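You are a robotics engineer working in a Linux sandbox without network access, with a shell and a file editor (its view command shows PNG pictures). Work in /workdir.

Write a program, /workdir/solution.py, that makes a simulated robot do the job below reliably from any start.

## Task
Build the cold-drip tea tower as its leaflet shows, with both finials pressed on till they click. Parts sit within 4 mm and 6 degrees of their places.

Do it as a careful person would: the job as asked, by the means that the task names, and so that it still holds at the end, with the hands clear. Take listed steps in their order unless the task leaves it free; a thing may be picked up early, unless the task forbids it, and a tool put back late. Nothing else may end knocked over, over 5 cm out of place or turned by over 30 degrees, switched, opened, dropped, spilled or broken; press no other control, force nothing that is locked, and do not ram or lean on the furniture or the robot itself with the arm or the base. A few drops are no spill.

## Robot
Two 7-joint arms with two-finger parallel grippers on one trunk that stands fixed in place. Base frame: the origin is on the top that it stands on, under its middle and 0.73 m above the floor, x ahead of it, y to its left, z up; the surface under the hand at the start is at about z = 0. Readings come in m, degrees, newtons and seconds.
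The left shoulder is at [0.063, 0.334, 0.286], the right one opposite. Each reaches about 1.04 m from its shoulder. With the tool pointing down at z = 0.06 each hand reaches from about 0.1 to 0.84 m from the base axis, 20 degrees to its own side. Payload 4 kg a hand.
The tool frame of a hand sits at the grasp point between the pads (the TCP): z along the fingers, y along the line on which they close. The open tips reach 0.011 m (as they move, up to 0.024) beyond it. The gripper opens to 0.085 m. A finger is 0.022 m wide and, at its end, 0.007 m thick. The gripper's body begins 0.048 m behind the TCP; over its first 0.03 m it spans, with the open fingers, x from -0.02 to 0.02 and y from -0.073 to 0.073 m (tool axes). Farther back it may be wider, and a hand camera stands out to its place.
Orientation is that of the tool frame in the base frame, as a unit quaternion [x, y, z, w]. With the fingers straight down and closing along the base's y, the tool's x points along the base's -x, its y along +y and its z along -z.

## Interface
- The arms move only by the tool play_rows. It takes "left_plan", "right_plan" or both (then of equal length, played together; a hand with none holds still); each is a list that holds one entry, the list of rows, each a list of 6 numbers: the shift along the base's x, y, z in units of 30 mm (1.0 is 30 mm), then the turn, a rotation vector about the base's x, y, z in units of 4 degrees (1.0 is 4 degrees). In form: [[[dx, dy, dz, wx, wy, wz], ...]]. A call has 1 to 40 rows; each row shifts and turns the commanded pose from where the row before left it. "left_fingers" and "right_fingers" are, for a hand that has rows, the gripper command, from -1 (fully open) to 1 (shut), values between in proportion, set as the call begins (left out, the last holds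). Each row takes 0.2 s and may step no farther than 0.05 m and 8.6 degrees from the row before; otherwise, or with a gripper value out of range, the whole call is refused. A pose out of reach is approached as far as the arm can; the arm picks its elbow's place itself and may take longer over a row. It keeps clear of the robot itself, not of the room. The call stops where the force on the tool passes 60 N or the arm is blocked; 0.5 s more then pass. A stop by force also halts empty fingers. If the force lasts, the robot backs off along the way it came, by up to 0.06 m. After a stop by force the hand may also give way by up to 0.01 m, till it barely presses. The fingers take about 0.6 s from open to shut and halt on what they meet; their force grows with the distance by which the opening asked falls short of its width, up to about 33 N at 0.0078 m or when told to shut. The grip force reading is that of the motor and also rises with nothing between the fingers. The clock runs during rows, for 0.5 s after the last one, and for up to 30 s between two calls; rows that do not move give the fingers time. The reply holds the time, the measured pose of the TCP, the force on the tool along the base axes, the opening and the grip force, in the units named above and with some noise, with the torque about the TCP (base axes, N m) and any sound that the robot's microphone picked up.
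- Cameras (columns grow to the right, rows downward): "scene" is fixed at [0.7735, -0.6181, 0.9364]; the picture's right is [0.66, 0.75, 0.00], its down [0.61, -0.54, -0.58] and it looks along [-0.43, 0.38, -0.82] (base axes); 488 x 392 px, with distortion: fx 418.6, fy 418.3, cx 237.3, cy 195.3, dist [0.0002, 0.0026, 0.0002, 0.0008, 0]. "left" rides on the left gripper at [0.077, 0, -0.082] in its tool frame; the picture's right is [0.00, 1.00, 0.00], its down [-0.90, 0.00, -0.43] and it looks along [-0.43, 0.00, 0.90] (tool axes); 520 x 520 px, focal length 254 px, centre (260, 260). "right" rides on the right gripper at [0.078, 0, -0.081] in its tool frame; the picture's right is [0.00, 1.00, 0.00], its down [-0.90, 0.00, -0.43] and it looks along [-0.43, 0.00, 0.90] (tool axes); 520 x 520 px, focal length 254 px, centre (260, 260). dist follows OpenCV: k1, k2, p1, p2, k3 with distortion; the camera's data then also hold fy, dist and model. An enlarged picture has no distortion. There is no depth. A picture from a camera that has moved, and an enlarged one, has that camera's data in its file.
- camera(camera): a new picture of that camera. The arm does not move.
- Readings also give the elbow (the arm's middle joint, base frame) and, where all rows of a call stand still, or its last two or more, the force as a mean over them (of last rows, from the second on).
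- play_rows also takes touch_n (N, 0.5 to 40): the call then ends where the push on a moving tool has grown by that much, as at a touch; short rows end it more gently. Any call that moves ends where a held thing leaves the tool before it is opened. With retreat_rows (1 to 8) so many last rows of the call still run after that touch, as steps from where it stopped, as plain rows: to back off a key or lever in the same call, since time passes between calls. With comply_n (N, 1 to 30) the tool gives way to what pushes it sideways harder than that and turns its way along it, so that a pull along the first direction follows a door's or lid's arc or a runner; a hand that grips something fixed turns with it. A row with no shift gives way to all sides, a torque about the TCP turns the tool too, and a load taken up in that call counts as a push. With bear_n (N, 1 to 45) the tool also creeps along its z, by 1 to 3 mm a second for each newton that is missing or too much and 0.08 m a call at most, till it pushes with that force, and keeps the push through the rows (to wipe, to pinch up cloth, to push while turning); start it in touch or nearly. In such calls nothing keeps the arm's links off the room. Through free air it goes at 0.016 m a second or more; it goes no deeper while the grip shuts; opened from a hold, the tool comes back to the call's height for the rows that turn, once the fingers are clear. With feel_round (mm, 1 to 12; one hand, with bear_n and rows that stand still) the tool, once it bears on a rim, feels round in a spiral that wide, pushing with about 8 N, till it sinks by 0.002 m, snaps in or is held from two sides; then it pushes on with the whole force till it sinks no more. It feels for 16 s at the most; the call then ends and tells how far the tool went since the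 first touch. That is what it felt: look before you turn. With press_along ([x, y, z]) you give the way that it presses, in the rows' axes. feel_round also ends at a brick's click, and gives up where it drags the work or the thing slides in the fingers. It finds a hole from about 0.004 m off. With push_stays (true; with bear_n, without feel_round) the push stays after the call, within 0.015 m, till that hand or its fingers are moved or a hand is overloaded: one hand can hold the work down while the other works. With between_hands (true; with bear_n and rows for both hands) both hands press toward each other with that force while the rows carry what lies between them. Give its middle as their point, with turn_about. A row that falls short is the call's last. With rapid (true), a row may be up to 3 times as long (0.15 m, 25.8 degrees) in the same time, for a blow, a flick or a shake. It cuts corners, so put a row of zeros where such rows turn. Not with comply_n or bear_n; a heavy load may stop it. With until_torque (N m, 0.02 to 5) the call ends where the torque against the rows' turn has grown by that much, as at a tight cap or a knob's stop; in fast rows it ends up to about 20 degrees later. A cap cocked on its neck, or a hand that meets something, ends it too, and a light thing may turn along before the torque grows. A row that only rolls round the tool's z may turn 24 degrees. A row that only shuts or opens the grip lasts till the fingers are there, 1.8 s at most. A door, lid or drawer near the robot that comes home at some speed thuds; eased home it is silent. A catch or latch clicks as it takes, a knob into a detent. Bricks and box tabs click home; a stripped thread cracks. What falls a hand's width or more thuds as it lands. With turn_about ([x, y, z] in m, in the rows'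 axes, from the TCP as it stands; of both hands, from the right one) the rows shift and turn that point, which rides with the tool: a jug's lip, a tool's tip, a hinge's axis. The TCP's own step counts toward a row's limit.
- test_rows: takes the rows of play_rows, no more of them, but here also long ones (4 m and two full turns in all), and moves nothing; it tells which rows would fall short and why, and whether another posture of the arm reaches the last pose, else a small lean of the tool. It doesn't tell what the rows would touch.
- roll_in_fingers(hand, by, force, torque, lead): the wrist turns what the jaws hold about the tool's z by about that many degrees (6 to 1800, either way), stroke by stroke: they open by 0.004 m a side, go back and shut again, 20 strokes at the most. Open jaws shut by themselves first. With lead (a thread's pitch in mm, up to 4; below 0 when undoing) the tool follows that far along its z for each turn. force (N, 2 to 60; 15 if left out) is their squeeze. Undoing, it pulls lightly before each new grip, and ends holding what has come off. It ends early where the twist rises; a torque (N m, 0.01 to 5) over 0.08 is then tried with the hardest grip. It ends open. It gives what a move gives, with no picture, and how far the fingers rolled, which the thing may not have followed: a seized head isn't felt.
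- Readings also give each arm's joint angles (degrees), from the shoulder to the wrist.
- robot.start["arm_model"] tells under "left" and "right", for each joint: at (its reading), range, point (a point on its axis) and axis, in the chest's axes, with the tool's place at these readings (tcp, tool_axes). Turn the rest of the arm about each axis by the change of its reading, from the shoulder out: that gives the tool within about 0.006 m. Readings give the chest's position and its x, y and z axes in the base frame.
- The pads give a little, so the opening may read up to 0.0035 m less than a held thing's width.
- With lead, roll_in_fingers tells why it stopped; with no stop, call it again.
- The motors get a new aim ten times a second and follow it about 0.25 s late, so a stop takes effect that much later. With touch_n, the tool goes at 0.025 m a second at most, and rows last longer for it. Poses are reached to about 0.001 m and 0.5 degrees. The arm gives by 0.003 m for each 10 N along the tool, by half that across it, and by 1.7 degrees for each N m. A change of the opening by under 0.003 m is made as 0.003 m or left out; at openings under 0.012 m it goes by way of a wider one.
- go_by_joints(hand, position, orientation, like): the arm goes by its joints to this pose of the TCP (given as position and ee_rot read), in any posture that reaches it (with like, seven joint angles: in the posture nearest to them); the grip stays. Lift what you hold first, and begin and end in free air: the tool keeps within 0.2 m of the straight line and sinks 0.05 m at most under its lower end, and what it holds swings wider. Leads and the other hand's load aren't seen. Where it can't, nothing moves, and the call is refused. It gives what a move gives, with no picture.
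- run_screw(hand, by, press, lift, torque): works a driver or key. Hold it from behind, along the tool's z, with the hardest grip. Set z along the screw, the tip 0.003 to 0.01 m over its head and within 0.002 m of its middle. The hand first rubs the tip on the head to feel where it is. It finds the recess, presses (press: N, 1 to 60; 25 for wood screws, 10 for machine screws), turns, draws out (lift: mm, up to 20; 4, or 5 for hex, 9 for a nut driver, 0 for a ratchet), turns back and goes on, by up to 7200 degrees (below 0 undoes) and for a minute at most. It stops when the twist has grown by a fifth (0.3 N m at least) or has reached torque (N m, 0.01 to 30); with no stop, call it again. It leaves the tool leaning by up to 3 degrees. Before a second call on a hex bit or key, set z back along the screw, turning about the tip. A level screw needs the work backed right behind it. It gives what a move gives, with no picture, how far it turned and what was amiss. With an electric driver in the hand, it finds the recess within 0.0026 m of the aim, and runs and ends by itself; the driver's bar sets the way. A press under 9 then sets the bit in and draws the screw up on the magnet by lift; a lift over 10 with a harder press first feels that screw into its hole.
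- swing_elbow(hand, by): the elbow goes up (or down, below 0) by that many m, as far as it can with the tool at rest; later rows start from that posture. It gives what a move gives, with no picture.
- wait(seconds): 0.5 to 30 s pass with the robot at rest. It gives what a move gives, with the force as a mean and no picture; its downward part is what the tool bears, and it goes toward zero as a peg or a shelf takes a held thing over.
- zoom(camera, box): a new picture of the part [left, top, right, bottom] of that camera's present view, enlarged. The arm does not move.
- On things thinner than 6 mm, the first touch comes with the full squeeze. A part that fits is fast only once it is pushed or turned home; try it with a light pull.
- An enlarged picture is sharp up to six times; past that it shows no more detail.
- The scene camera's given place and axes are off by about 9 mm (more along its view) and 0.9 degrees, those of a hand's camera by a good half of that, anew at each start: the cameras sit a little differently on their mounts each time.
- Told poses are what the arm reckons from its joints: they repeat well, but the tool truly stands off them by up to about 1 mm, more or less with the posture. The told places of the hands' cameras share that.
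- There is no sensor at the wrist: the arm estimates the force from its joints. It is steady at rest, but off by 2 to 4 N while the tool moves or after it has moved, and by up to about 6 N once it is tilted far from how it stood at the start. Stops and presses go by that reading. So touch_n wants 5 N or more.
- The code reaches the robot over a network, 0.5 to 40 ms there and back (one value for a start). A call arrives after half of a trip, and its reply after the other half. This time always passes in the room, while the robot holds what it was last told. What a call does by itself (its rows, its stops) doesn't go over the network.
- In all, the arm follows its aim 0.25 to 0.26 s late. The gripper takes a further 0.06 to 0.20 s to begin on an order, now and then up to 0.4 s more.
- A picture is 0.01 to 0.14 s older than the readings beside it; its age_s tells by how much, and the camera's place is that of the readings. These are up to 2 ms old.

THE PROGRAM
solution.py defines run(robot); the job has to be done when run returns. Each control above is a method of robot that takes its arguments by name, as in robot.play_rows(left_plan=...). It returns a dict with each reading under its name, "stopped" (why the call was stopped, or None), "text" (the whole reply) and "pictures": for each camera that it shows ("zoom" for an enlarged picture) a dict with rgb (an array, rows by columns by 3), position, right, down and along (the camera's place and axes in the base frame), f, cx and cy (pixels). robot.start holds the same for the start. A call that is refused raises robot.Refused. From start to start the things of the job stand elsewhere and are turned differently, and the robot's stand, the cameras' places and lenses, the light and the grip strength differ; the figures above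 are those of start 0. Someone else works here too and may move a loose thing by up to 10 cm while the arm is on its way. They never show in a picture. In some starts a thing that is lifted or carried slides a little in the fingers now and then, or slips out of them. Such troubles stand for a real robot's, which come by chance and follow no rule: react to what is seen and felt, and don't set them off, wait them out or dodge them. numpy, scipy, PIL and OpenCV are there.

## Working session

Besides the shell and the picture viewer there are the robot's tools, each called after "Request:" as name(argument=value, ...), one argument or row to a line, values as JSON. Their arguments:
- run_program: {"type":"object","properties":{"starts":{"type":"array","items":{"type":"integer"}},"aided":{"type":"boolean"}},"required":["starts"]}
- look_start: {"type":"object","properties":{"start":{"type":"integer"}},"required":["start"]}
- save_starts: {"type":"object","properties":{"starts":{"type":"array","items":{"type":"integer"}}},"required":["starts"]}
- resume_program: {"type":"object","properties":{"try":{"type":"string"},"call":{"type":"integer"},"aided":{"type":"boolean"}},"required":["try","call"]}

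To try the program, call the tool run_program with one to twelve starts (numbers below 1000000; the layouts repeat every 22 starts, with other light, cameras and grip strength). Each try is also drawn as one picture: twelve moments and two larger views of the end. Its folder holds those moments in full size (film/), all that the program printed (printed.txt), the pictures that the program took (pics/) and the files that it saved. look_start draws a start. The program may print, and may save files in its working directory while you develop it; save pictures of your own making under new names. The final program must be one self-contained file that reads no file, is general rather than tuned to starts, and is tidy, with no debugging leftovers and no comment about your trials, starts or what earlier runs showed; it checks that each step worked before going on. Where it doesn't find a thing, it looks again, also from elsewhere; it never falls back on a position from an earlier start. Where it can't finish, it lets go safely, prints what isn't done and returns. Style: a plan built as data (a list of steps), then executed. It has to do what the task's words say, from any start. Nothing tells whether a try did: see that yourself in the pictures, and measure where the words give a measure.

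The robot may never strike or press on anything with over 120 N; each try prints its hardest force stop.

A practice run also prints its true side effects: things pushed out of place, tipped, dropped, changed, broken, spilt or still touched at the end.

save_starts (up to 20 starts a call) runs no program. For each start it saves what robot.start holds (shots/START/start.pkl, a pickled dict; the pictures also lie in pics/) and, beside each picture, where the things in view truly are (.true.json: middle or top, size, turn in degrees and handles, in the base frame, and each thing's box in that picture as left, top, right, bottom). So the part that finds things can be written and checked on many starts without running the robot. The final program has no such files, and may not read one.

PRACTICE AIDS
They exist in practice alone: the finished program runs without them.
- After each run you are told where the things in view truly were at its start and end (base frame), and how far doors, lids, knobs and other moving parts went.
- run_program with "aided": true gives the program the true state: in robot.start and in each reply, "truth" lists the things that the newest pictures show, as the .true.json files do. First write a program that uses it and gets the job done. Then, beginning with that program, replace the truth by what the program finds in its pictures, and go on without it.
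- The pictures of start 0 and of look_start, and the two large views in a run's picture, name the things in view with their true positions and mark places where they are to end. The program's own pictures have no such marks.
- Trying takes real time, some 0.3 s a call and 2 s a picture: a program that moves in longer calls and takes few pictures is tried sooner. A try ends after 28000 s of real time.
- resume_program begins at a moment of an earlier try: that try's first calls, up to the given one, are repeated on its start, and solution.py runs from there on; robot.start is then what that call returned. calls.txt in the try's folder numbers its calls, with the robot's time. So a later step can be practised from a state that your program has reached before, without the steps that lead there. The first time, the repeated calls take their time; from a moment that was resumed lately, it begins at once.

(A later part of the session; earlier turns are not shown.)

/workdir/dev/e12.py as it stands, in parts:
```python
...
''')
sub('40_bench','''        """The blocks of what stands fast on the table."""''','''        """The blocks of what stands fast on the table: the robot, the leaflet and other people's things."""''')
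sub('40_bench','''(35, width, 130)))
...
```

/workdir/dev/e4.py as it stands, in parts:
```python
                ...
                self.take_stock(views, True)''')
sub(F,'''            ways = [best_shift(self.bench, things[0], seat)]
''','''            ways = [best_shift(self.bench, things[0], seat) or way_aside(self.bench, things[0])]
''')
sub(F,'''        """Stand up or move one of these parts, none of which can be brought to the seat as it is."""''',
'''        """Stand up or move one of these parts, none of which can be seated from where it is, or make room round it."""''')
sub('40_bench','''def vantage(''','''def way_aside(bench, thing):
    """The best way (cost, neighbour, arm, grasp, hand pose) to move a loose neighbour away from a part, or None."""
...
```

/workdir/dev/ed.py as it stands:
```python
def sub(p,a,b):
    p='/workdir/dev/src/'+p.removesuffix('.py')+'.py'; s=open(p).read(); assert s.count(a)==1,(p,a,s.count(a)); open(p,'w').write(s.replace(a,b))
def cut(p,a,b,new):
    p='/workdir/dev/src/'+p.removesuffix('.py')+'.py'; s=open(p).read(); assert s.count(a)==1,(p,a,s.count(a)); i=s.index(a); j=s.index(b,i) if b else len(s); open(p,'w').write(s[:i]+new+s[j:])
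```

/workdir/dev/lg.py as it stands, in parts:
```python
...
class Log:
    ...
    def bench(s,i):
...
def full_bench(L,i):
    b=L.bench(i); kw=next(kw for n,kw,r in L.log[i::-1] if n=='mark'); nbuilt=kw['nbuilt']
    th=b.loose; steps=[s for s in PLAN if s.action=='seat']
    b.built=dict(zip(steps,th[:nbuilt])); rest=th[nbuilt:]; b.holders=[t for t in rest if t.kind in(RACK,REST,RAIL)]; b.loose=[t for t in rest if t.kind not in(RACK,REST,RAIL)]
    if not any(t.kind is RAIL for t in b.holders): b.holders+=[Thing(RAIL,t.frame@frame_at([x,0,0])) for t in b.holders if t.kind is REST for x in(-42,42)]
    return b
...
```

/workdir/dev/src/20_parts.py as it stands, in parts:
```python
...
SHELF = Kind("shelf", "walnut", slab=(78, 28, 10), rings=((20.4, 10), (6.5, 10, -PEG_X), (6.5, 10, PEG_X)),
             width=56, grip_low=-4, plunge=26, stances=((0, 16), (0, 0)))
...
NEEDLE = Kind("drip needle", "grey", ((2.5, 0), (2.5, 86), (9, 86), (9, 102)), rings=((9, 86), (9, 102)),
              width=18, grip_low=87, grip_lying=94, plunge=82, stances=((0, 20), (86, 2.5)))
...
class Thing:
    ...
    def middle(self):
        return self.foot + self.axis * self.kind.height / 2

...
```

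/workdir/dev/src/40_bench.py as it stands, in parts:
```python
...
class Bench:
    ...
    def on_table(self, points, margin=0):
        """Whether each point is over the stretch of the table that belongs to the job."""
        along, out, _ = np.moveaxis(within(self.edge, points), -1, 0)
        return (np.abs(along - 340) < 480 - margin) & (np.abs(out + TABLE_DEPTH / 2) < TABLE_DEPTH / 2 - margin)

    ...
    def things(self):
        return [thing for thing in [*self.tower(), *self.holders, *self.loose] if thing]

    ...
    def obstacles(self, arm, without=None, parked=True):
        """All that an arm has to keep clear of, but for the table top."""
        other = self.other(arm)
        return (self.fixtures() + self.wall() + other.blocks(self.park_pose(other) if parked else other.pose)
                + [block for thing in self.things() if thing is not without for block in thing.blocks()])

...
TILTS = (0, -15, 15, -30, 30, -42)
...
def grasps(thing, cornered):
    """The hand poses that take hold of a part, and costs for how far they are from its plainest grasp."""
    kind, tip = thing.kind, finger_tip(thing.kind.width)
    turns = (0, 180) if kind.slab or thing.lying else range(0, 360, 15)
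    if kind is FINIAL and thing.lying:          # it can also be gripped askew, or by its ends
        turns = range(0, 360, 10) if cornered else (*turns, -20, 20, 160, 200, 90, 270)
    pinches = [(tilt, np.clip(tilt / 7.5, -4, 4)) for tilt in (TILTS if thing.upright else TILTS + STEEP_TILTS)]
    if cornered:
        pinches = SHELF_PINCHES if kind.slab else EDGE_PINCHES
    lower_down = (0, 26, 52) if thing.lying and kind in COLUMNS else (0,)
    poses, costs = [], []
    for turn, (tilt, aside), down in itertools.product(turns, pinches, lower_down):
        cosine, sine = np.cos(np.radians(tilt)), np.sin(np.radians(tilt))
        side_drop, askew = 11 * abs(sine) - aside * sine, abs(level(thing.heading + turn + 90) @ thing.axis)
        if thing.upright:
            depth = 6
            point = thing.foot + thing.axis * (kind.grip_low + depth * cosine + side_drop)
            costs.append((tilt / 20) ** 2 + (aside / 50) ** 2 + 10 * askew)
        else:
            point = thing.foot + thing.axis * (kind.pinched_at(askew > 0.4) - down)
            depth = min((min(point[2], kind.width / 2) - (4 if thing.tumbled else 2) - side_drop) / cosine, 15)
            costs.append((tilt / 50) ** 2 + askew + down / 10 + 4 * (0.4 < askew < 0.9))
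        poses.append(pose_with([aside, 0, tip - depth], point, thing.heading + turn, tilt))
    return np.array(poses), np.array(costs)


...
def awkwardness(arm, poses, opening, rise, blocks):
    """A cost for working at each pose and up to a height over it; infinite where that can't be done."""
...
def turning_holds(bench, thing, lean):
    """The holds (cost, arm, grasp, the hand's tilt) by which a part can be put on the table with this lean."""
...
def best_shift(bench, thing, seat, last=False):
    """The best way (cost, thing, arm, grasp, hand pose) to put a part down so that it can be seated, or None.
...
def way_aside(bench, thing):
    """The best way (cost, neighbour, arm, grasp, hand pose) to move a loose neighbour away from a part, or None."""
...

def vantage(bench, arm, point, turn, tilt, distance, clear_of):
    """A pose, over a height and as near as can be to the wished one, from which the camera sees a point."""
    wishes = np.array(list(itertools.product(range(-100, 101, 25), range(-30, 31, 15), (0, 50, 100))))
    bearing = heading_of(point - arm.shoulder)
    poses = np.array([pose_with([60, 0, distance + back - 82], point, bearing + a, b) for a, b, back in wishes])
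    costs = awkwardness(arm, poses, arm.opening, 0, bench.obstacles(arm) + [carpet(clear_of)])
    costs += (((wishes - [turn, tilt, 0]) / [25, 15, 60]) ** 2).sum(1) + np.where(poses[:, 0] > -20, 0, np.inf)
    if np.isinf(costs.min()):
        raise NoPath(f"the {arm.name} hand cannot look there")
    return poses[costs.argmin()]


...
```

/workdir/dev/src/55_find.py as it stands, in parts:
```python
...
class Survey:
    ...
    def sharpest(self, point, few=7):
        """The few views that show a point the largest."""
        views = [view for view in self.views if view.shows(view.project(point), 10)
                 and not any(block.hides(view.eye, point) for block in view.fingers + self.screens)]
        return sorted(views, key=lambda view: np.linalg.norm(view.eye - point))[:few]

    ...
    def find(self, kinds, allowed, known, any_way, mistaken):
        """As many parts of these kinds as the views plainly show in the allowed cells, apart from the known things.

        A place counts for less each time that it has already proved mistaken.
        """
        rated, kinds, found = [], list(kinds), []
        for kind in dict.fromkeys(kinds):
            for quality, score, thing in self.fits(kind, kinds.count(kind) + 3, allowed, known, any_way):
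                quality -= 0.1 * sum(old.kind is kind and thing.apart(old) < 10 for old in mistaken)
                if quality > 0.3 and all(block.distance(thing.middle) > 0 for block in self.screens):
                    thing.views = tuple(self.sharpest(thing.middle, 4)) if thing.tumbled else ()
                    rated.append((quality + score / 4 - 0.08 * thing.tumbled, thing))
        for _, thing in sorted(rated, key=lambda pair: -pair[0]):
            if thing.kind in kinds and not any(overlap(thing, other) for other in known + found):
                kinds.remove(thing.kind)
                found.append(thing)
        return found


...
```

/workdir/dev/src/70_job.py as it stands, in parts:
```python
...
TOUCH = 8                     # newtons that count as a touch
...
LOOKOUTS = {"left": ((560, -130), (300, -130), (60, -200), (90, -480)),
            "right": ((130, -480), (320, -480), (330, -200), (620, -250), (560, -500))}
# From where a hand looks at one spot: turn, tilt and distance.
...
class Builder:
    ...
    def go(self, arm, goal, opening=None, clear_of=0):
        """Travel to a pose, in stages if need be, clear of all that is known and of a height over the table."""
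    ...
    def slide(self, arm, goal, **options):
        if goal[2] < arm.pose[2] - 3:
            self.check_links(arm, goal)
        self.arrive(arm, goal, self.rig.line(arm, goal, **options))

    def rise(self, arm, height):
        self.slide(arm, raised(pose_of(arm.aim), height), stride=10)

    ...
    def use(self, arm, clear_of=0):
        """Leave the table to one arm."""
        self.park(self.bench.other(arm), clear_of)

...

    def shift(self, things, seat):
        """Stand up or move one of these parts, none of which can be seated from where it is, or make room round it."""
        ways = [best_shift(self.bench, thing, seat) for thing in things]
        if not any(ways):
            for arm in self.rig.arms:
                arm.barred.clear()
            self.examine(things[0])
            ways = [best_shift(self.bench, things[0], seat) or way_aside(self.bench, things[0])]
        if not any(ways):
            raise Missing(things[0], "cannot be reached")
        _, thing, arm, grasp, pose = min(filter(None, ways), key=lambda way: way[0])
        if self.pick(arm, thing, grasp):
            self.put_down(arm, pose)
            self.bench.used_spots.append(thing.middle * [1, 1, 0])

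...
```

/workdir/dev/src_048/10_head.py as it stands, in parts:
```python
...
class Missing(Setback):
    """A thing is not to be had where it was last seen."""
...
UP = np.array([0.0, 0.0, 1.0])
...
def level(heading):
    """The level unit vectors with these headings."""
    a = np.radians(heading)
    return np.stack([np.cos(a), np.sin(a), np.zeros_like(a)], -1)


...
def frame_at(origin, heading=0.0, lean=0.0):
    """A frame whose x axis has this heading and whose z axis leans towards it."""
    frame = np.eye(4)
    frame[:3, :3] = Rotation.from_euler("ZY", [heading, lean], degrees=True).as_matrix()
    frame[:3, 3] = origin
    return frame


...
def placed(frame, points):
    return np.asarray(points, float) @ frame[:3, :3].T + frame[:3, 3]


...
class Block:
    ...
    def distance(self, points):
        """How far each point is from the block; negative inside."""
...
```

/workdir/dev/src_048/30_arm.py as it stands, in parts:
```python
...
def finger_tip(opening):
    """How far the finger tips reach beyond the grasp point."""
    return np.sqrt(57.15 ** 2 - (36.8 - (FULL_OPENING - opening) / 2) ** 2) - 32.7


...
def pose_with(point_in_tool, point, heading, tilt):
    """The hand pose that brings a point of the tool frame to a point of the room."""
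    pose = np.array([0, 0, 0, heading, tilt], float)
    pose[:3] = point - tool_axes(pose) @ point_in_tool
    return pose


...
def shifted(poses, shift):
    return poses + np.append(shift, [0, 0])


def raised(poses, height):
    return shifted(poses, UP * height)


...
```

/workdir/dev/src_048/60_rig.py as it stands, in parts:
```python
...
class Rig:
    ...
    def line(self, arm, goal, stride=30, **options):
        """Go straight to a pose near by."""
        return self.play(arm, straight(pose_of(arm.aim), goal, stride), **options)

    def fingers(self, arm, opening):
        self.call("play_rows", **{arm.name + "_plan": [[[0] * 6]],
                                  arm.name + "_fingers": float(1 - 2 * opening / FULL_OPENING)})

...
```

View /workdir/dev/a.png

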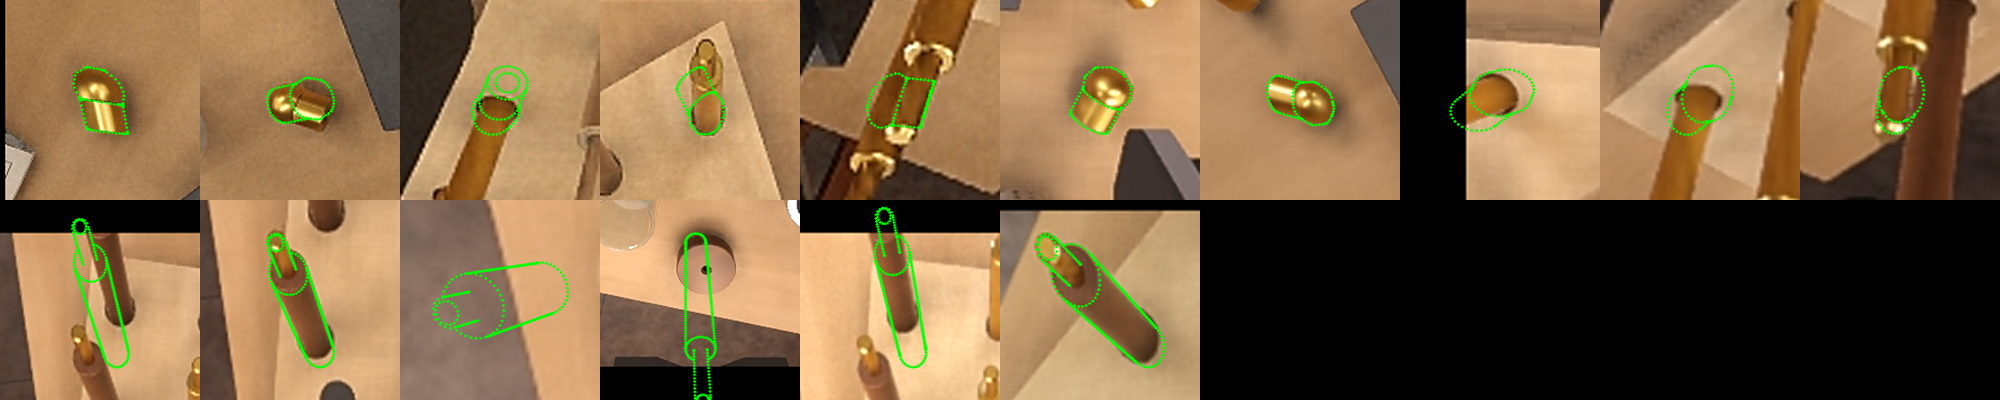

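```bash
cd /workdir/dev; export OMP_NUM_THREADS=1; cat > e13.py <<'EOF'
from ed import *
sub('55_find','''                    rated.append((quality + score / 4 - 0.08 * thing.tumbled, thing))
''','''                    doubt = 0.08 * thing.tumbled + 0.25 / max(len(self.sharpest(thing.middle)), 1)
                    rated.append((quality + score / 4 - doubt, thing))
''')
sub('70_job','(330, -200), (620, -250), (560, -500))','(330, -200), (680, -110), (620, -280), (560, -500))')
sub('40_bench','''            point = thing.foot + thing.axis * (kind.grip_low + depth * cosine + side_drop)
''','''            point = thing.foot + thing.axis * (kind.grip_low + depth * cosine + side_drop)
            point[2] -= askew * kind.girth * bool(kind.slab)        # down to the lower one of its edges
''')
sub('40_bench','''def vantage(''','''def handles(thing):
    """The hand poses by which a shelf can be dragged by its hole or a needle by its stem, and the opening for them."""
    if thing.kind is SHELF and thing.upright:
        return np.array([pose_with(UP * finger_tip(0), thing.foot + UP * (3 + abs(tilt) / 6), heading, tilt)
                         for heading in range(0, 360, 30) for tilt in (0, -15, 15)]), 0
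    points = placed(thing.frame, [UP * 12, UP * 40]) if thing.kind is NEEDLE and thing.lying else []
    return np.array([pose_with(UP * (finger_tip(0) - min(point[2] - 1, 5)), point, thing.heading + turn, tilt)
                     for point in points for turn in (0, 180) for tilt in TILTS]), 24


def way_out(bench, thing):
    """The best way (arm, hand pose, opening, shift) to drag a part to where it can be picked up, or None."""
    (poses, opening), found = handles(thing), []
    for arm in bench.arms if len(poses) else []:
        blocks = bench.obstacles(arm, thing)
        at_first = awkwardness(arm, poses, opening, 60, blocks)
        for heading, length in itertools.product(range(0, 360, 15), (40, 80, 130)):
            shift = level(heading) * length
            path = thing.points + np.linspace(0, shift, 9)[:, None]
            gaps = np.array([block.distance(path).min(1) for block in blocks])
            if (gaps > np.minimum(gaps[:, :1], 0) - 4).all() and bench.on_table(path[-1], 30).all():
                costs = at_first + sum(awkwardness(arm, shifted(poses, shift * share), opening, 60, blocks)
                                       for share in (0.3, 0.6, 1)) / 3
                cost = costs.min() + max(40 - gaps[:, -1].min(), 0) / 3 + length / 100
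                found += [(cost, arm, poses[costs.argmin()], shift)] * bool(np.isfinite(cost))
    start = thing.frame
    for _, arm, pose, shift in sorted(found, key=lambda way: way[0]):
        thing.frame = frame_at(shift) @ start
        within_reach = turning_holds(bench, thing, thing.lean)
        thing.frame = start
        if within_reach:
            return arm, pose, opening, shift
    return None


def vantage(''')
sub('70_job','''            ways = [best_shift(self.bench, things[0], seat) or way_aside(self.bench, things[0])]
        if not any(ways):
''','''            ways = [best_shift(self.bench, things[0], seat)]
        if not any(ways) and (way := way_out(self.bench, things[0])):
            self.drag(*way)
            raise Missing(things[0], "had to be dragged into the open")
        if not any(ways) and not any(ways := [way_aside(self.bench, things[0])]):
''')
sub('70_job','''    def shift(self, things, seat):''','''    def drag(self, arm, pose, opening, shift):
        """Put the finger tips into a part or round it, and draw it along the table."""
        self.use(arm)
        self.go(arm, raised(pose, 60), opening)
        self.slide(arm, pose, stride=5, touch_n=TOUCH)
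        self.rig.fingers(arm, 0)
        self.rig.line(arm, shifted(pose, shift), stride=5, touch_n=TOUCH)
        self.rig.fingers(arm, opening)
        self.rise(arm, 60)

    def shift(self, things, seat):''')
EOF
python e13.py; cat > t90.py <<'EOF'
from lg import *
for spec in sys.argv[1:]:
    run,i,kn=spec.split(':'); L=Log(run); b=full_bench(L,int(i)); x=next(t for t in b.loose if t.kind.name==kn); t0=time.time()
    w=way_out(b,x); print(run,x.middle.round(),round(x.heading),round(x.lean),w and (w[0].name,w[1].round(),w[2],w[3].round()),'%.1fs'%(time.time()-t0))
EOF
python t90.py 046_start335:1130:shelf 046_start349:1157:shelf 046_start349:1382:shelf "046_start345:1840:drip needle" "046_start345:1892:drip needle"
```

```text
046_start335 [544. -75.   5.] 11 0 ('right', array([550., -71.,  29.,  30.,  15.]), 0, array([-126.,   34.,    0.])) 4.2s
046_start349 [ 381. -189.    5.] -236 0 ('left', array([ 374., -189.,   29.,    0.,  -15.]), 0, array([ 92., -92.,   0.])) 2.8s
046_start349 [ 381. -189.    5.] -236 0 ('left', array([ 374., -189.,   29.,    0.,  -15.]), 0, array([ 92., -92.,   0.])) 5.0s
046_start345 [ 441. -112.   25.] -217 79 ('right', array([ 475., -138.,   36.,  -37.,   15.]), 24, array([ -65., -113.,    0.])) 1.4s
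046_start345 [ 442. -112.   27.] -217 85 ('right', array([ 477., -138.,   41.,  -37.,   15.]), 24, array([ -65., -113.,    0.])) 3.7s
```

```bash
cd /workdir/dev; cp -r src src_049; awk 'length>120 {print FILENAME": "FNR}' src/*; wc -l src/*; cat mk.sh fk.sh res.py; ls ..; ls ../tries 2>/dev/null | tail -20
```

```text
   149 src/10_head.py
   208 src/20_parts.py
   286 src/30_arm.py
   436 src/40_bench.py
   388 src/50_view.py
   220 src/55_find.py
    69 src/60_rig.py
   564 src/70_job.py
  2320 total
#!/bin/bash
cd /workdir; cat dev/src/[1-7]*.py > solution.py; [ "$1" = final ] || cat dev/rec.py dev/tail.py >> solution.py; python -c "import ast;ast.parse(open('solution.py').read())"; wc -l solution.py
#!/bin/bash
# fk.sh from to
export OMP_NUM_THREADS=1 OPENBLAS_NUM_THREADS=1; cd /workdir/dev
timeout ${T:-570} python fake.py $(seq $1 2 $2) > o1.txt 2>&1 &  timeout ${T:-570} python fake.py $(seq $(($1+1)) 2 $2) > o2.txt 2>&1; wait
cat o1.txt o2.txt | uniq | sed "s/panel 6: seat the//; s/'fin://g; s/'//g" | cut -c1-150 | awk '/^[0-9]+ ok/{n++; if(p)print; p=0; next}{print; p=($0 !~ /^[0-9]+ LEFT/)}END{print n" ok"}'
"""res.py RUN ENTRY [hookfile]: build a solution that goes on from the mark at this log entry; prints the call number."""
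from lg import *
import base64,subprocess
run,at=sys.argv[1],int(sys.argv[2]); L=Log(run); n,kw,_=L.log[at]; assert n=='mark'
cams={}
for i,(m,k,r) in enumerate(L.log[:at]):
    if m=='view': cams[L.log[i-1][1]['camera']]=(k['datum'],k['camera'])
st={k:v for k,v in L.st.items()}
st['pictures']={h:{**p,'rgb':np.zeros((2,2,3),np.uint8)} for h,p in st['pictures'].items()}
pressed=sum('heard: snap' in r['text'] for _,_,r in L.log[:at] if isinstance(r,dict))
blob=base64.b64encode(pickle.dumps((st,kw,cams,pressed))).decode()
calls=sum(m not in('mark','view','fit','setback') for m,_,_ in L.log[:at])
subprocess.run(['./mk.sh'])
open('/workdir/solution.py','a').write(f'''
import base64
_st,_kw,_cams,_pressed=_pk.loads(base64.b64decode("{blob}"))
def _run(robot):
    now=robot.start; robot.start=_st
    B=Builder(robot); b=B.bench
    if 'left_position' not in now: now=robot.wait(seconds=0.5)
    for a in B.rig.arms:
        a.read(now); a.aim=a.frame; a.mount=_kw['mounts'][a.name]; a.datum,a.camera=_cams[a.name]
    K={{k.name:k for k in [BASE,FLASK,WALNUT,SHELF,BREW,BASKET,BRASS,FINIAL,WATER,LID,NEEDLE,RACK,REST,RAIL]}}
    th=[Thing(K[k],f) for k,f in _kw['things']]; nb=_kw['nbuilt']
    b.edge=_kw['edge']; b.leaflet=Thing(LEAFLET,_kw['leaflet']); b.base=th[0]
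    seats=[s for s in PLAN if s.action=='seat']
    b.built=dict(zip(seats,th[1:1+nb])); b.holders=[t for t in th[1+nb:] if t.kind in(RACK,REST,RAIL)]; b.loose=[t for t in th[1+nb:] if t.kind not in(RACK,REST,RAIL)]
    B.pressed=[s for s in PLAN if s.action=='press'][:_pressed]; B.rig.snaps=_pressed
    _go(B,[s for s in PLAN if s not in b.built and s not in B.pressed])
def _go(B,plan):
    print('left',[str(s) for s in B.carry_out(plan[:2])]); B.stand_back()
'''+(open(sys.argv[3]).read() if len(sys.argv)>3 else ''))
print('call',calls,[r['time'] for _,_,r in L.log[:at] if isinstance(r,dict) and 'time' in r][-1])
dev
pics
runs
shots
solution.py
start0
```

```bash
cd /workdir/dev; cat src/70_job*
```

```text
# ---------------------------------------------------------------- doing the job

TOUCH = 8                     # newtons that count as a touch
ATTEMPTS = 16                 # how often a step may be begun
# Where each hand looks to take in the table: along and across its front edge.
LOOKOUTS = {"left": ((560, -130), (300, -130), (60, -200), (90, -480)),
            "right": ((130, -480), (320, -480), (330, -200), (680, -110), (620, -280), (560, -500))}
# From where a hand looks at one spot: turn, tilt and distance.
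ROUND_VIEWS = ((-100, 0, 250), (-40, -25, 270), (0, 0, 370), (40, 25, 270), (100, 0, 250))
SEARCH_VIEWS = ((-70, 25, 340), (0, -25, 340), (0, 0, 360), (70, 25, 340))
CLOSE_VIEWS = ((-60, 0, 220), (60, 0, 220))
# Where a part is offered to its seat, one after the other: along and across the hand's heading.
OFFERS = ((0, 0), (0, 0), (2, 0), (-2, 0), (0, 1.5), (0, -1.5))


class Builder:
    """The skills that the plan's steps call for."""

    def __init__(self, robot):
        self.rig = Rig(robot)
        self.bench = Bench(self.rig.arms)
        self.pressed = []

    # -------- moving

    def check_hold(self, arm):
        """Make sure that a held part is still in the fingers, and not caught by a thinner bit farther up."""
        thing = arm.held
        if thing and arm.opening < 3:
            arm.held = None
            raise Missing(thing)
        if thing and arm.opening < arm.span - 5:
            arm.span, arm.holds_true = arm.opening, False
            arm.grip = nudged(arm.grip, [0, 0, -slide_room(thing.kind) + 8, 0, 0, 0])
            raise Setback(f"the {thing.kind.name} has slipped down in the fingers")

    def refuse(self, arm, goal):
        """Give up a goal, so that another one is chosen next time."""
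        arm.barred.append(goal)
        raise NoPath(f"no clear path for the {arm.name} hand")

    def arrive(self, arm, goal, reply):
        """Check that a move has ended at its goal, with the part still in the fingers."""
        if reply["stopped"]:
            self.rig.call("wait", seconds=1)
        self.check_hold(arm)
        if "leant on" in reply["text"]:
            self.refuse(arm, goal)
        if np.linalg.norm(arm.pose[:3] - goal[:3]) > 5:
            raise Setback(f"the {arm.name} hand was held up: {reply['stopped'] or 'out of reach'}")

    def go(self, arm, goal, opening=None, clear_of=0):
        """Travel to a pose, in stages if need be, clear of all that is known and of a height over the table."""
        blocks = self.bench.obstacles(arm, parked=False) + [carpet(clear_of)]
        self.raise_elbow(arm, blocks, DRIFT)
        for _ in range(6):
            poses = route(arm, goal, arm.laden(max(arm.opening, opening or 0)), blocks)
            if poses is None:
                break
            self.arrive(arm, poses[-1], self.rig.play(arm, poses, opening))
            there = np.allclose(tool_frame(poses[-1]), tool_frame(goal), atol=0.01)
            self.raise_elbow(arm, blocks, arm.most_drift(arm.joints, goal, blocks) if there else 3)
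            if there:
                return
        self.refuse(arm, goal)

    def raise_elbow(self, arm, blocks, drift):
        """Put an elbow that has drifted aside by this much up again: all the way, if the hand has room to stray."""
        goal = arm.pose
        if abs(arm.joints[2]) > drift and arm.can_unfold(arm.joints, goal, arm.laden(arm.opening), blocks):
            with contextlib.suppress(Refusal):
                self.arrive(arm, goal, self.rig.unfold(arm, goal))
        for _ in range(3):
            if abs(arm.joints[2]) > drift and arm.can_swing(arm.joints, goal, blocks):
                self.arrive(arm, goal, self.rig.call("swing_elbow", hand=arm.name, by=0.3))

    def check_links(self, arm, goal):
        """Make sure that the links stay clear of everything on the way straight down to a pose, if need be elbow up."""
        poses, blocks = straight(arm.pose, goal, 12), self.bench.obstacles(arm)
        for _ in range(2):
            _, elbows = arm.follow(poses)
            if arm.link_gap(poses[:len(elbows)], blocks, elbows).min() > -5:
                return
            self.raise_elbow(arm, blocks + [carpet(0)], 3)
        self.refuse(arm, goal)

    def slide(self, arm, goal, **options):
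        if goal[2] < arm.pose[2] - 3:
            self.check_links(arm, goal)
        self.arrive(arm, goal, self.rig.line(arm, goal, **options))

    def rise(self, arm, height):
        self.slide(arm, raised(pose_of(arm.aim), height), stride=10)

    def lower(self, arm, goal, force=TOUCH):
        """Go down towards a pose till the hand, or what it holds, bears on something."""
        self.check_links(arm, goal)
        reply = self.rig.line(arm, goal, stride=3, touch_n=force)
        self.arrive(arm, arm.pose, reply)

    def park(self, arm, clear_of=0):
        pose = self.bench.park_pose(arm)
        if np.linalg.norm(arm.pose[:3] - pose[:3]) > 10:
            self.go(arm, pose, clear_of=clear_of)

    def use(self, arm, clear_of=0):
        """Leave the table to one arm."""
        self.park(self.bench.other(arm), clear_of)

    def overlook(self, arm, pose, heights, opening=None):
        """Go to the first of these heights over a pose at which the hand has room."""
        poses = np.array([raised(pose, height) for height in heights])
        costs = awkwardness(arm, poses, opening or arm.opening, 0, self.bench.obstacles(arm))
        self.go(arm, poses[np.argmax(costs < 5) if costs.min() < 5 else -1], opening)

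    # -------- finding

    def visit(self, arm, looks, clear_of):
        """Go to these looks (point, turn, tilt, distance), as far as the arm can, and take a picture at each."""
        self.use(arm, clear_of)
        for look in looks:
            with contextlib.suppress(NoPath):
                self.go(arm, vantage(self.bench, arm, *look, clear_of), None if arm.held else FULL_OPENING, clear_of)
                yield self.rig.picture(arm)

    def scan_table(self, turn, clear_of):
        return [view for arm in self.rig.arms for view in self.visit(
            arm, [(placed(self.bench.edge, [*spot, 0]), turn, 0, 450) for spot in LOOKOUTS[arm.name]], clear_of)]

    def get_ready(self):
        """Raise the arms, find the table, the leaflet and the base, gauge the cameras and find the parts."""
        bench, rig = self.bench, self.rig
        for arm in rig.arms:
            if arm.pose[2] < 340:
                self.slide(arm, raised(arm.pose, 340 - arm.pose[2]))
        for arm in rig.arms:
            rig.unfold(arm, bench.park_pose(arm))
        left, right = rig.arms
        self.go(left, left.from_polar([400, -20, 420, 0, 0]))
        views = [rig.picture(left), rig.picture(right)]
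        bench.edge = Survey(views, bench.fixtures()).table_edge()
        for turn in (0, 50, -50):
            views += self.scan_table(turn, 280)
            survey = Survey(views, bench.fixtures())
            bench.edge = survey.table_edge()
            found = [survey.candidates(kind, kind.stances[0], bench.on_table(GRID), 1) for kind in (LEAFLET, BASE)]
            if all(best and best[0][0] > 0.25 for best in found):
                bench.leaflet, bench.base = (best[0][1] for best in found)
                break
        else:
            raise Setback("the base and the leaflet were not found")
        for arm in reversed(rig.arms):
            views += self.gauge_camera(arm)
        for reach in (60, 10):
            fit(views, [bench.leaflet], sliding(reach, 3), MAST)
        for turn in (None, 50, -50):
            if set(self.wanted()) - {RACK}:
                views += [] if turn is None else self.scan_table(turn, LOOSE_HEIGHT)
                self.take_stock(views, False)
        self.search(left)
        bench.holders += [Thing(kind, shelf.frame @ frame_at([x, 0, -shelf.foot[2]])) for kind, x in REST_PARTS
                          for shelf in bench.loose if shelf.kind is SHELF and shelf.foot[2] > 0 and not shelf.tumbled]

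    def gauge_camera(self, arm):
        """Look at the base from all round to learn how the camera sits; the wide views taken for it."""
        base = self.bench.base
        for _ in range(3):
            wide, close, arm.mount = [], [], np.eye(4)
            for view in self.visit(arm, [(base.foot, *wish) for wish in ROUND_VIEWS], LOOSE_HEIGHT):
                wide.append(view)
                close.append(self.rig.picture(arm, base.points, 25))
            if len(wide) > 2:
                match_readings(arm, wide)
                if calibrate(arm, wide + close, base, self.bench.fixtures()) > 0.55:
                    return wide
            self.find_tower(arm)
        raise Setback(f"the {arm.name} camera could not be gauged")

    def find_tower(self, arm):
        """Find the base anew near its last place, and with it all that stands on it."""
        bench, base = self.bench, self.bench.base
        top = max(LOOSE_HEIGHT, *(thing.points[:, 2].max() for thing in bench.tower()))
        views = list(self.visit(arm, [(base.foot, turn, 0, top + 260) for turn in (-70, 0, 70)], top))
        near = np.linalg.norm(GRID - base.foot, axis=2) < 160
        for _, found in Survey(views, bench.fixtures()).candidates(BASE, BASE.stances[0], near, 2):
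            turn = wrap(2 * (found.heading - base.heading)) / 2
            change = frame_at(found.foot, base.heading + turn) @ np.linalg.inv(base.frame)
            if self.fit_tower(views, change, sliding(14, 6)):
                return

    def fit_tower(self, views, change, freedoms):
        """Fit the tower, moved by a change, to these views; whether they plainly show it, and it is left there."""
        fits = []
        for share in (0.25, 1):
            tower = [Thing(thing.kind, change @ thing.frame) for thing in self.bench.tower()]
            fits.append((fit(views, tower, np.multiply(freedoms, share), self.bench.fixtures()), tower))
        quality, tower = max(fits, key=lambda pair: pair[0])
        if quality < BASE.plain:
            return False
        for thing, seen in zip(self.bench.tower(), tower):
            thing.frame = seen.frame
        return True

    def wanted(self):
        """The kinds of the parts that are still needed and have no known place."""
        kinds = [step.kind for step in PLAN if step.action == "seat"] + [RACK]
        for thing in self.bench.things() + [arm.held for arm in self.rig.arms if arm.held]:
            if thing.kind in kinds:
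                kinds.remove(thing.kind)
        return kinds

    def take_stock(self, views, any_way):
        """Add the wanted parts that these views show, in their usual stances or in any way."""
        bench = self.bench
        blocks = bench.fixtures() + [block for thing in bench.tower() + bench.loose for block in thing.blocks()]
        allowed = bench.on_table(GRID) & np.all([block.distance(GRID + UP * 10) > 4 for block in blocks], axis=0)
        survey = Survey(views, blocks + [bench.floor()], self.screens(None))
        for thing in survey.find(self.wanted(), allowed, bench.things(), any_way, bench.mistaken):
            (bench.holders if thing.kind is RACK else bench.loose).append(thing)

    def review(self, views):
        """Put right the places of the loose parts that these views take in; forget those that are gone from them."""
        for thing in list(self.bench.loose):
            blocks = self.screens(thing)
            showing = [view for view in views
                       if np.linalg.norm(view.eye - thing.middle) < 500 and shown_share(view, thing, blocks) > 0.6]
            tries = [(thing.frame, sliding(2), 0), (thing.frame, sliding(6), 0.1)]
            least = 0.37 if thing.kind.tint == "glass" or thing.kind is NEEDLE else 0.45
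            if len(showing) > 1 and fit_best(showing, thing, tries, blocks) < least:
                self.bench.loose.remove(thing)

    def search(self, arm, near=None):
        """Look for the wanted parts: round the place where one was last seen, then all over the table."""
        views = []
        if near is not None:
            views += self.visit(arm, [(near * [1, 1, 0], *wish) for wish in SEARCH_VIEWS], LOOSE_HEIGHT)
            self.review(views)
            self.take_stock(views, True)
        for turn in (50, -50):
            if set(self.wanted()) - {RACK}:
                views += self.scan_table(turn, LOOSE_HEIGHT)
                self.review(views)
                self.take_stock(views, True)
                self.bench.mistaken.clear()

    def screens(self, thing):
        """The blocks that may hide a thing from a camera."""
        return self.bench.fixtures() + solid_blocks(other for other in self.bench.things() if other is not thing)

    def sight(self, arm, thing, reach, earlier=()):
        """Look closely at a loose part and put its place right; the view that was taken."""
        before, blocks = thing.frame, self.screens(thing)
        views = [*earlier, self.rig.picture(arm, thing.points, reach + 4)]
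        fitter = fit_any_way if thing.kind is FINIAL and reach >= 8 else fit_loose
        quality = fitter([*thing.views, *views], thing, reach, blocks)
        if thing.views:
            quality = fit(views, [thing.copy()], sliding(1), blocks)
        if quality < thing.kind.plain:
            thing.frame = before
            raise Missing(thing)
        return views[-1]

    def examine(self, thing):
        """Look closely at a loose part from several sides and put its place right."""
        arm = self.busy_arm()
        looks = self.visit(arm, [(thing.middle, *wish) for wish in CLOSE_VIEWS], LOOSE_HEIGHT)
        self.sight(arm, thing, 9, [self.rig.picture(arm, thing.points, 13) for _ in looks][:-1])

    def check_neighbours(self, arm, thing):
        """Make sure that the tall parts round one are still where the hand's way takes them to be."""
        near = [other for other in self.bench.loose if other is not thing and other.kind.height > 40
                and np.linalg.norm(other.foot - thing.foot) < 220
                and not any(other.apart(old) < 10 for old in self.bench.mistaken)]
        view = near and self.rig.picture(arm)
        for other in near:
            blocks = self.screens(other)
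            if shown_share(view, other, blocks) > 0.6 and all(
                    fit([view], [other.copy()], sliding(reach), blocks) < 0.45 for reach in (2, 6)):
                self.sight(arm, other, 9)

    # -------- picking

    def take_hold(self, arm, thing, grasp):
        """Shut the fingers on a part by this grasp; False if the look from above calls for a new choice."""
        rise, opening = lift_height(thing), ready_opening(thing.kind)
        hold, expected = np.linalg.inv(thing.frame) @ tool_frame(grasp), thing.points
        self.overlook(arm, grasp, np.linspace(max(rise, 160 - grasp[2]), rise, 4), opening)
        self.sight(arm, thing, 9)
        if np.linalg.norm(thing.points - expected, axis=1).max() > 5:
            return False
        self.check_neighbours(arm, thing)
        self.slide(arm, raised(pose_of(thing.frame @ hold), rise), stride=5, touch_n=TOUCH)
        view = self.sight(arm, thing, 4)
        self.slide(arm, raised(pose_of(thing.frame @ hold), rise))
        self.slide(arm, pose_of(thing.frame @ hold), stride=5, touch_n=TOUCH)
        self.sight(arm, thing, 1.5, [view])
        self.slide(arm, pose_of(thing.frame @ hold))
        self.rig.fingers(arm, 0)
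        if not -4.5 < arm.opening - thing.kind.width < 11:
            self.rig.fingers(arm, opening)
            raise Missing(thing)
        return True

    def pick(self, arm, thing, grasp):
        """Take a part and lift it clear; whether it is in the hand. A grasp that goes wrong is not chosen again."""
        self.use(arm)
        try:
            if not self.take_hold(arm, thing, grasp):
                return False
        except Setback:
            arm.barred.append(grasp)
            raise
        self.bench.loose.remove(thing)
        arm.take(thing)
        self.rise(arm, lift_height(thing))
        return True

    def let_go(self, arm):
        """Open the fingers and rise clear of the part."""
        thing, arm.held = arm.held, None
        self.rig.fingers(arm, ready_opening(thing.kind))
        self.rise(arm, lift_height(thing) - 10)

    def put_down(self, arm, pose):
        """Lower the held part at a pose till it rests, and leave it there."""
        thing = arm.held
        self.go(arm, raised(pose, lift_height(Thing(thing.kind, tool_frame(pose) @ arm.grip))))
        self.lower(arm, raised(pose, -4))
        if arm.pose[2] - pose[2] > slide_room(thing.kind):
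            self.refuse(arm, pose)
        thing.frame = resting(thing)
        self.bench.loose.append(thing)
        self.let_go(arm)

    def put_back(self, arm):
        self.put_down(arm, way_back(self.bench, arm))

    def drag(self, arm, pose, opening, shift):
        """Put the finger tips into a part or round it, and draw it along the table."""
        self.use(arm)
        self.go(arm, raised(pose, 60), opening)
        self.slide(arm, pose, stride=5, touch_n=TOUCH)
        self.rig.fingers(arm, 0)
        self.rig.line(arm, shifted(pose, shift), stride=5, touch_n=TOUCH)
        self.rig.fingers(arm, opening)
        self.rise(arm, 60)

    def shift(self, things, seat):
        """Stand up or move one of these parts, none of which can be seated from where it is, or make room round it."""
        ways = [best_shift(self.bench, thing, seat) for thing in things]
        if not any(ways):
            for arm in self.rig.arms:
                arm.barred.clear()
            self.examine(things[0])
            ways = [best_shift(self.bench, things[0], seat)]
        if not any(ways) and (way := way_out(self.bench, things[0])):
            self.drag(*way)
            raise Missing(things[0], "had to be dragged into the open")
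        if not any(ways) and not any(ways := [way_aside(self.bench, things[0])]):
            raise Missing(things[0], "cannot be reached")
        _, thing, arm, grasp, pose = min(filter(None, ways), key=lambda way: way[0])
        if self.pick(arm, thing, grasp):
            self.put_down(arm, pose)
            self.bench.used_spots.append(thing.middle * [1, 1, 0])

    def fetch(self, step):
        """Get the part of a step into a hand that can seat it."""
        for _ in range(8):
            things, seat = [thing for thing in self.bench.loose if thing.kind is step.kind], self.bench.seat(step)
            if not things:
                raise Setback(f"no {step.kind.name} was found")
            way = best_way(self.bench, things, seat)
            if way is None:
                self.shift(things, seat)
            elif self.pick(way[2], way[1], way[3]):
                return way[2]
        raise Setback(f"the {step.kind.name} was not picked up")

    # -------- seating

    def sight_tower(self, arm, reach, earlier=()):
        """Look at the tower and put its place right; this view and the earlier ones."""
        points = np.vstack([thing.points for thing in self.bench.tower()])
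        views = [*earlier, self.rig.picture(arm, points, reach + 4)]
        freedoms, change = sliding(reach, reach / 3), frame_at(-UP * self.bench.base.foot[2])
        if earlier:
            freedoms, change = freedoms + [[0, 0, 1, 0, 0, 0]], np.eye(4)
        if not self.fit_tower(views, change, freedoms):
            raise Missing(self.bench.base)
        return views

    def line_up(self, arm, step):
        """See the seat from both sides, then hold the part just over it; the pose in which the part will sit."""
        bench, thing = self.bench, arm.held
        poses, costs = placement_costs(bench, arm, thing, arm.grip, bench.seat(step))
        if not np.isfinite(costs.min()):
            arm.barred.append(arm.source)
            self.put_back(arm)
            raise Setback(f"the {thing.kind.name} cannot be seated as it was held")
        choice, low, views = costs.argmin(), thing.kind.plunge + 25, []
        high = max(max(part.points[:, 2].max() for part in bench.tower()) + 25 - step.z, low + 25)
        aside = level(poses[choice, 3] + 90) * (80 if thing.kind.slab else 35)
        aside *= np.sign(aside @ (arm.pose - poses[choice])[:3])
        for shift, height in ((aside, high), (-aside, low + 15)):
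            with contextlib.suppress(NoPath):
                self.overlook(arm, shifted(poses[choice], shift), np.linspace(height, low + 10, 4))
                views = self.sight_tower(arm, 3 if views else 8, views)
        self.go(arm, raised(placements(thing.kind, arm.grip, bench.seat(step))[choice], low))
        views = self.sight_tower(arm, 2 if views else 8, views)
        views.append(self.rig.picture(arm, np.vstack([thing.points, thing.points - UP * (low + 10)]), 4))
        if not fit_held(views[-1], arm):
            arm.holds_true = False
            arm.barred += [arm.source] * (thing.kind is SHELF)
            raise Setback(f"the {thing.kind.name} has turned in the fingers")
        for support in bench.supports(step).values():
            fit(views, [support], sliding(1.5, 0.5 * bool(support.kind.slab)), self.screens(support))
        return placements(thing.kind, arm.grip, bench.seat(step))[choice]

    def offer(self, arm, step, along, across):
        """Lower the held part onto its seat, so far off the seen place; whether it went all the way down."""
        goal = self.line_up(arm, step)
        goal = shifted(goal, along * level(goal[3]) + across * level(goal[3] + 90))
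        lowest = self.bench.seat(step)[2, 3] + min(step.kind.plunge / 2, 6)
        self.slide(arm, raised(goal, step.kind.plunge + 10), stride=5, touch_n=14)
        for force in (TOUCH, 14):
            self.lower(arm, raised(goal, -force * 0.6), force)
            if step.kind is FINIAL or arm.held.foot[2] > lowest:
                straight_still = fit_held(self.rig.picture(arm, arm.held.points, 12), arm)
                if step.kind is FINIAL and not straight_still:
                    break
            if arm.held.foot[2] <= lowest:
                return True
        self.rise(arm, lowest + step.kind.plunge + 25 - arm.held.foot[2])
        return False

    def seat(self, step):
        """Bring a part to its seat, lower it by feel, let go and look at it."""
        if step not in self.bench.built:
            arm = next((arm for arm in self.rig.arms if arm.held), None) or self.fetch(step)
            if not any(self.offer(arm, step, *offset) for offset in OFFERS):
                self.put_back(arm)
                raise Setback(f"the {step.kind.name} did not go down onto its seat")
            self.bench.built[step] = Thing(step.kind, self.bench.seat(step))
            self.let_go(arm)
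        self.inspect(self.busy_arm(), step)

    def inspect(self, arm, step):
        """Make sure that a part sits in its place, with looks from elsewhere if the first one leaves a doubt."""
        bench, thing, closes = self.bench, self.bench.built[step], []
        looks = self.visit(arm, [(thing.middle, *wish) for wish in CLOSE_VIEWS], LOOSE_HEIGHT)
        for view in itertools.chain([None], looks):
            if view:
                self.sight_tower(arm, 6)
            expected = thing.frame
            closes.append(self.rig.picture(arm, thing.points, 10))
            quality = fit(closes[-1:], [thing], sliding(5, bool(thing.kind.slab)), self.screens(thing))
            if quality > thing.kind.plain and np.linalg.norm(thing.foot - expected[:3, 3]) < 3:
                return
            thing.frame = expected
        del bench.built[step]
        qualities = [fit(closes, [thing], tumbling(thing, reach), self.screens(thing)) for reach in (9, 6, 3)]
        if qualities[-1] < thing.kind.plain or thing.kind.plunge > lift_height(thing):
            raise Missing(thing)
        bench.loose.append(thing)
        raise Setback(f"the {thing.kind.name} sits askew")

    def press(self, step):
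        """Press a finial home with the tips of the shut fingers, till it clicks."""
        bench, rig = self.bench, self.rig
        seated = next(done for done in bench.built if done.kind is FINIAL and done.x == step.x)
        finial = bench.built[seated]

        def on_top(heading):
            return pose_with([0, 0, finger_tip(0)], finial.foot + UP * FINIAL.height, heading, 0)

        poses = np.array([on_top(heading) for heading in range(0, 360, 15)])
        costs = np.array([awkwardness(arm, poses, 0, 30, bench.obstacles(arm, finial))
                          + 2 * (arm is not self.busy_arm()) for arm in rig.arms])
        which, choice = np.unravel_index(costs.argmin(), costs.shape)
        arm = rig.arms[which]
        self.use(arm)
        self.go(arm, raised(poses[choice], 30), 0)
        self.sight_tower(arm, 4)
        self.inspect(arm, seated)
        pose = on_top(poses[choice, 3])
        self.go(arm, raised(pose, 30), 0)
        for force in (18, 26, 34):
            if rig.snaps == len(self.pressed):
                self.slide(arm, raised(pose, 6))
                rig.line(arm, raised(pose, -force), stride=1.2, touch_n=force)
        self.slide(arm, raised(pose, 30))
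        if rig.snaps == len(self.pressed):
            raise Setback("the finial did not click")
        self.pressed.append(step)
        rig.snaps = len(self.pressed)
        finial.frame = frame_at(UP * (step.z - seated.z)) @ finial.frame

    # -------- the whole

    def busy_arm(self):
        """The arm that is farther from where it waits."""
        return max(self.rig.arms, key=lambda arm: np.linalg.norm(arm.pose[:3] - self.bench.park_pose(arm)[:3]))

    def recover(self, setback, afresh):
        """Get the hands into free air, empty if afresh, and the knowledge of the table right again."""
        bench, arm, near = self.bench, self.busy_arm(), None
        if arm.pose[2] < LOOSE_HEIGHT + 30:
            self.rig.line(arm, raised(arm.pose, 60), stride=5, touch_n=15)
        if arm.held and (afresh or not arm.holds_true):
            self.put_back(arm)
        if isinstance(setback, NoPath):
            with contextlib.suppress(NoPath):
                self.park(arm)
        elif isinstance(setback, Missing) and setback.thing is bench.base:
            self.find_tower(arm)
        elif isinstance(setback, Missing):
            bench.mistaken.append(setback.thing)
            near = setback.thing.middle if len(bench.mistaken) < 4 else None
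            bench.loose = [thing for thing in bench.loose if thing is not setback.thing]
        if not arm.held:
            self.search(arm, near)

    def carry_out(self, plan):
        """Do the steps in their order, going back to one whose part has come off; those that are not done."""
        done, begun, setback = set(), dict.fromkeys(plan, 0), None
        while to_do := [step for step in plan if step not in done or step.action == "seat"
                        and step not in self.bench.built]:
            step = to_do[0]
            begun[step] += 1
            if begun[step] > ATTEMPTS:
                break
            try:
                if setback:
                    self.recover(setback, begun[step] % 4 == 0)
                getattr(self, step.action)(step)
                done.add(step)
                setback = None
                self.bench.forget_setbacks()
            except Setback as trouble:
                print(f"{step}: {trouble}")
                setback = trouble
        return to_do

    def stand_back(self):
        """Put back whatever is still held and take both hands away."""
        for arm in sorted(self.rig.arms, key=lambda arm: arm is not self.busy_arm()):
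            for _ in range(2):
                with contextlib.suppress(Setback):
                    if arm.held:
                        self.put_back(arm)
                    self.park(arm)


def run(robot):
    builder, to_do = Builder(robot), PLAN
    try:
        builder.get_ready()
        to_do = builder.carry_out(PLAN)
    except Setback as setback:
        print(f"Could not begin: {setback}")
    builder.stand_back()
    print("Not done: " + "; ".join(map(str, to_do)) if to_do else "The tower is built.")
```

```bash
cd /workdir/dev; T=560 ./fk.sh 0 41
```

```text
 finial (first): no clear path for the right hand
 finial (second): no clear path for the right hand
27 ok [r38>-47, r0>0, l44>-41] u22 s0 392s 44s
 finial (second): no clear path for the right hand
39 ok [l21>-62, r0>0, r44>-41] u20 s1 357s 44s
42 ok
```

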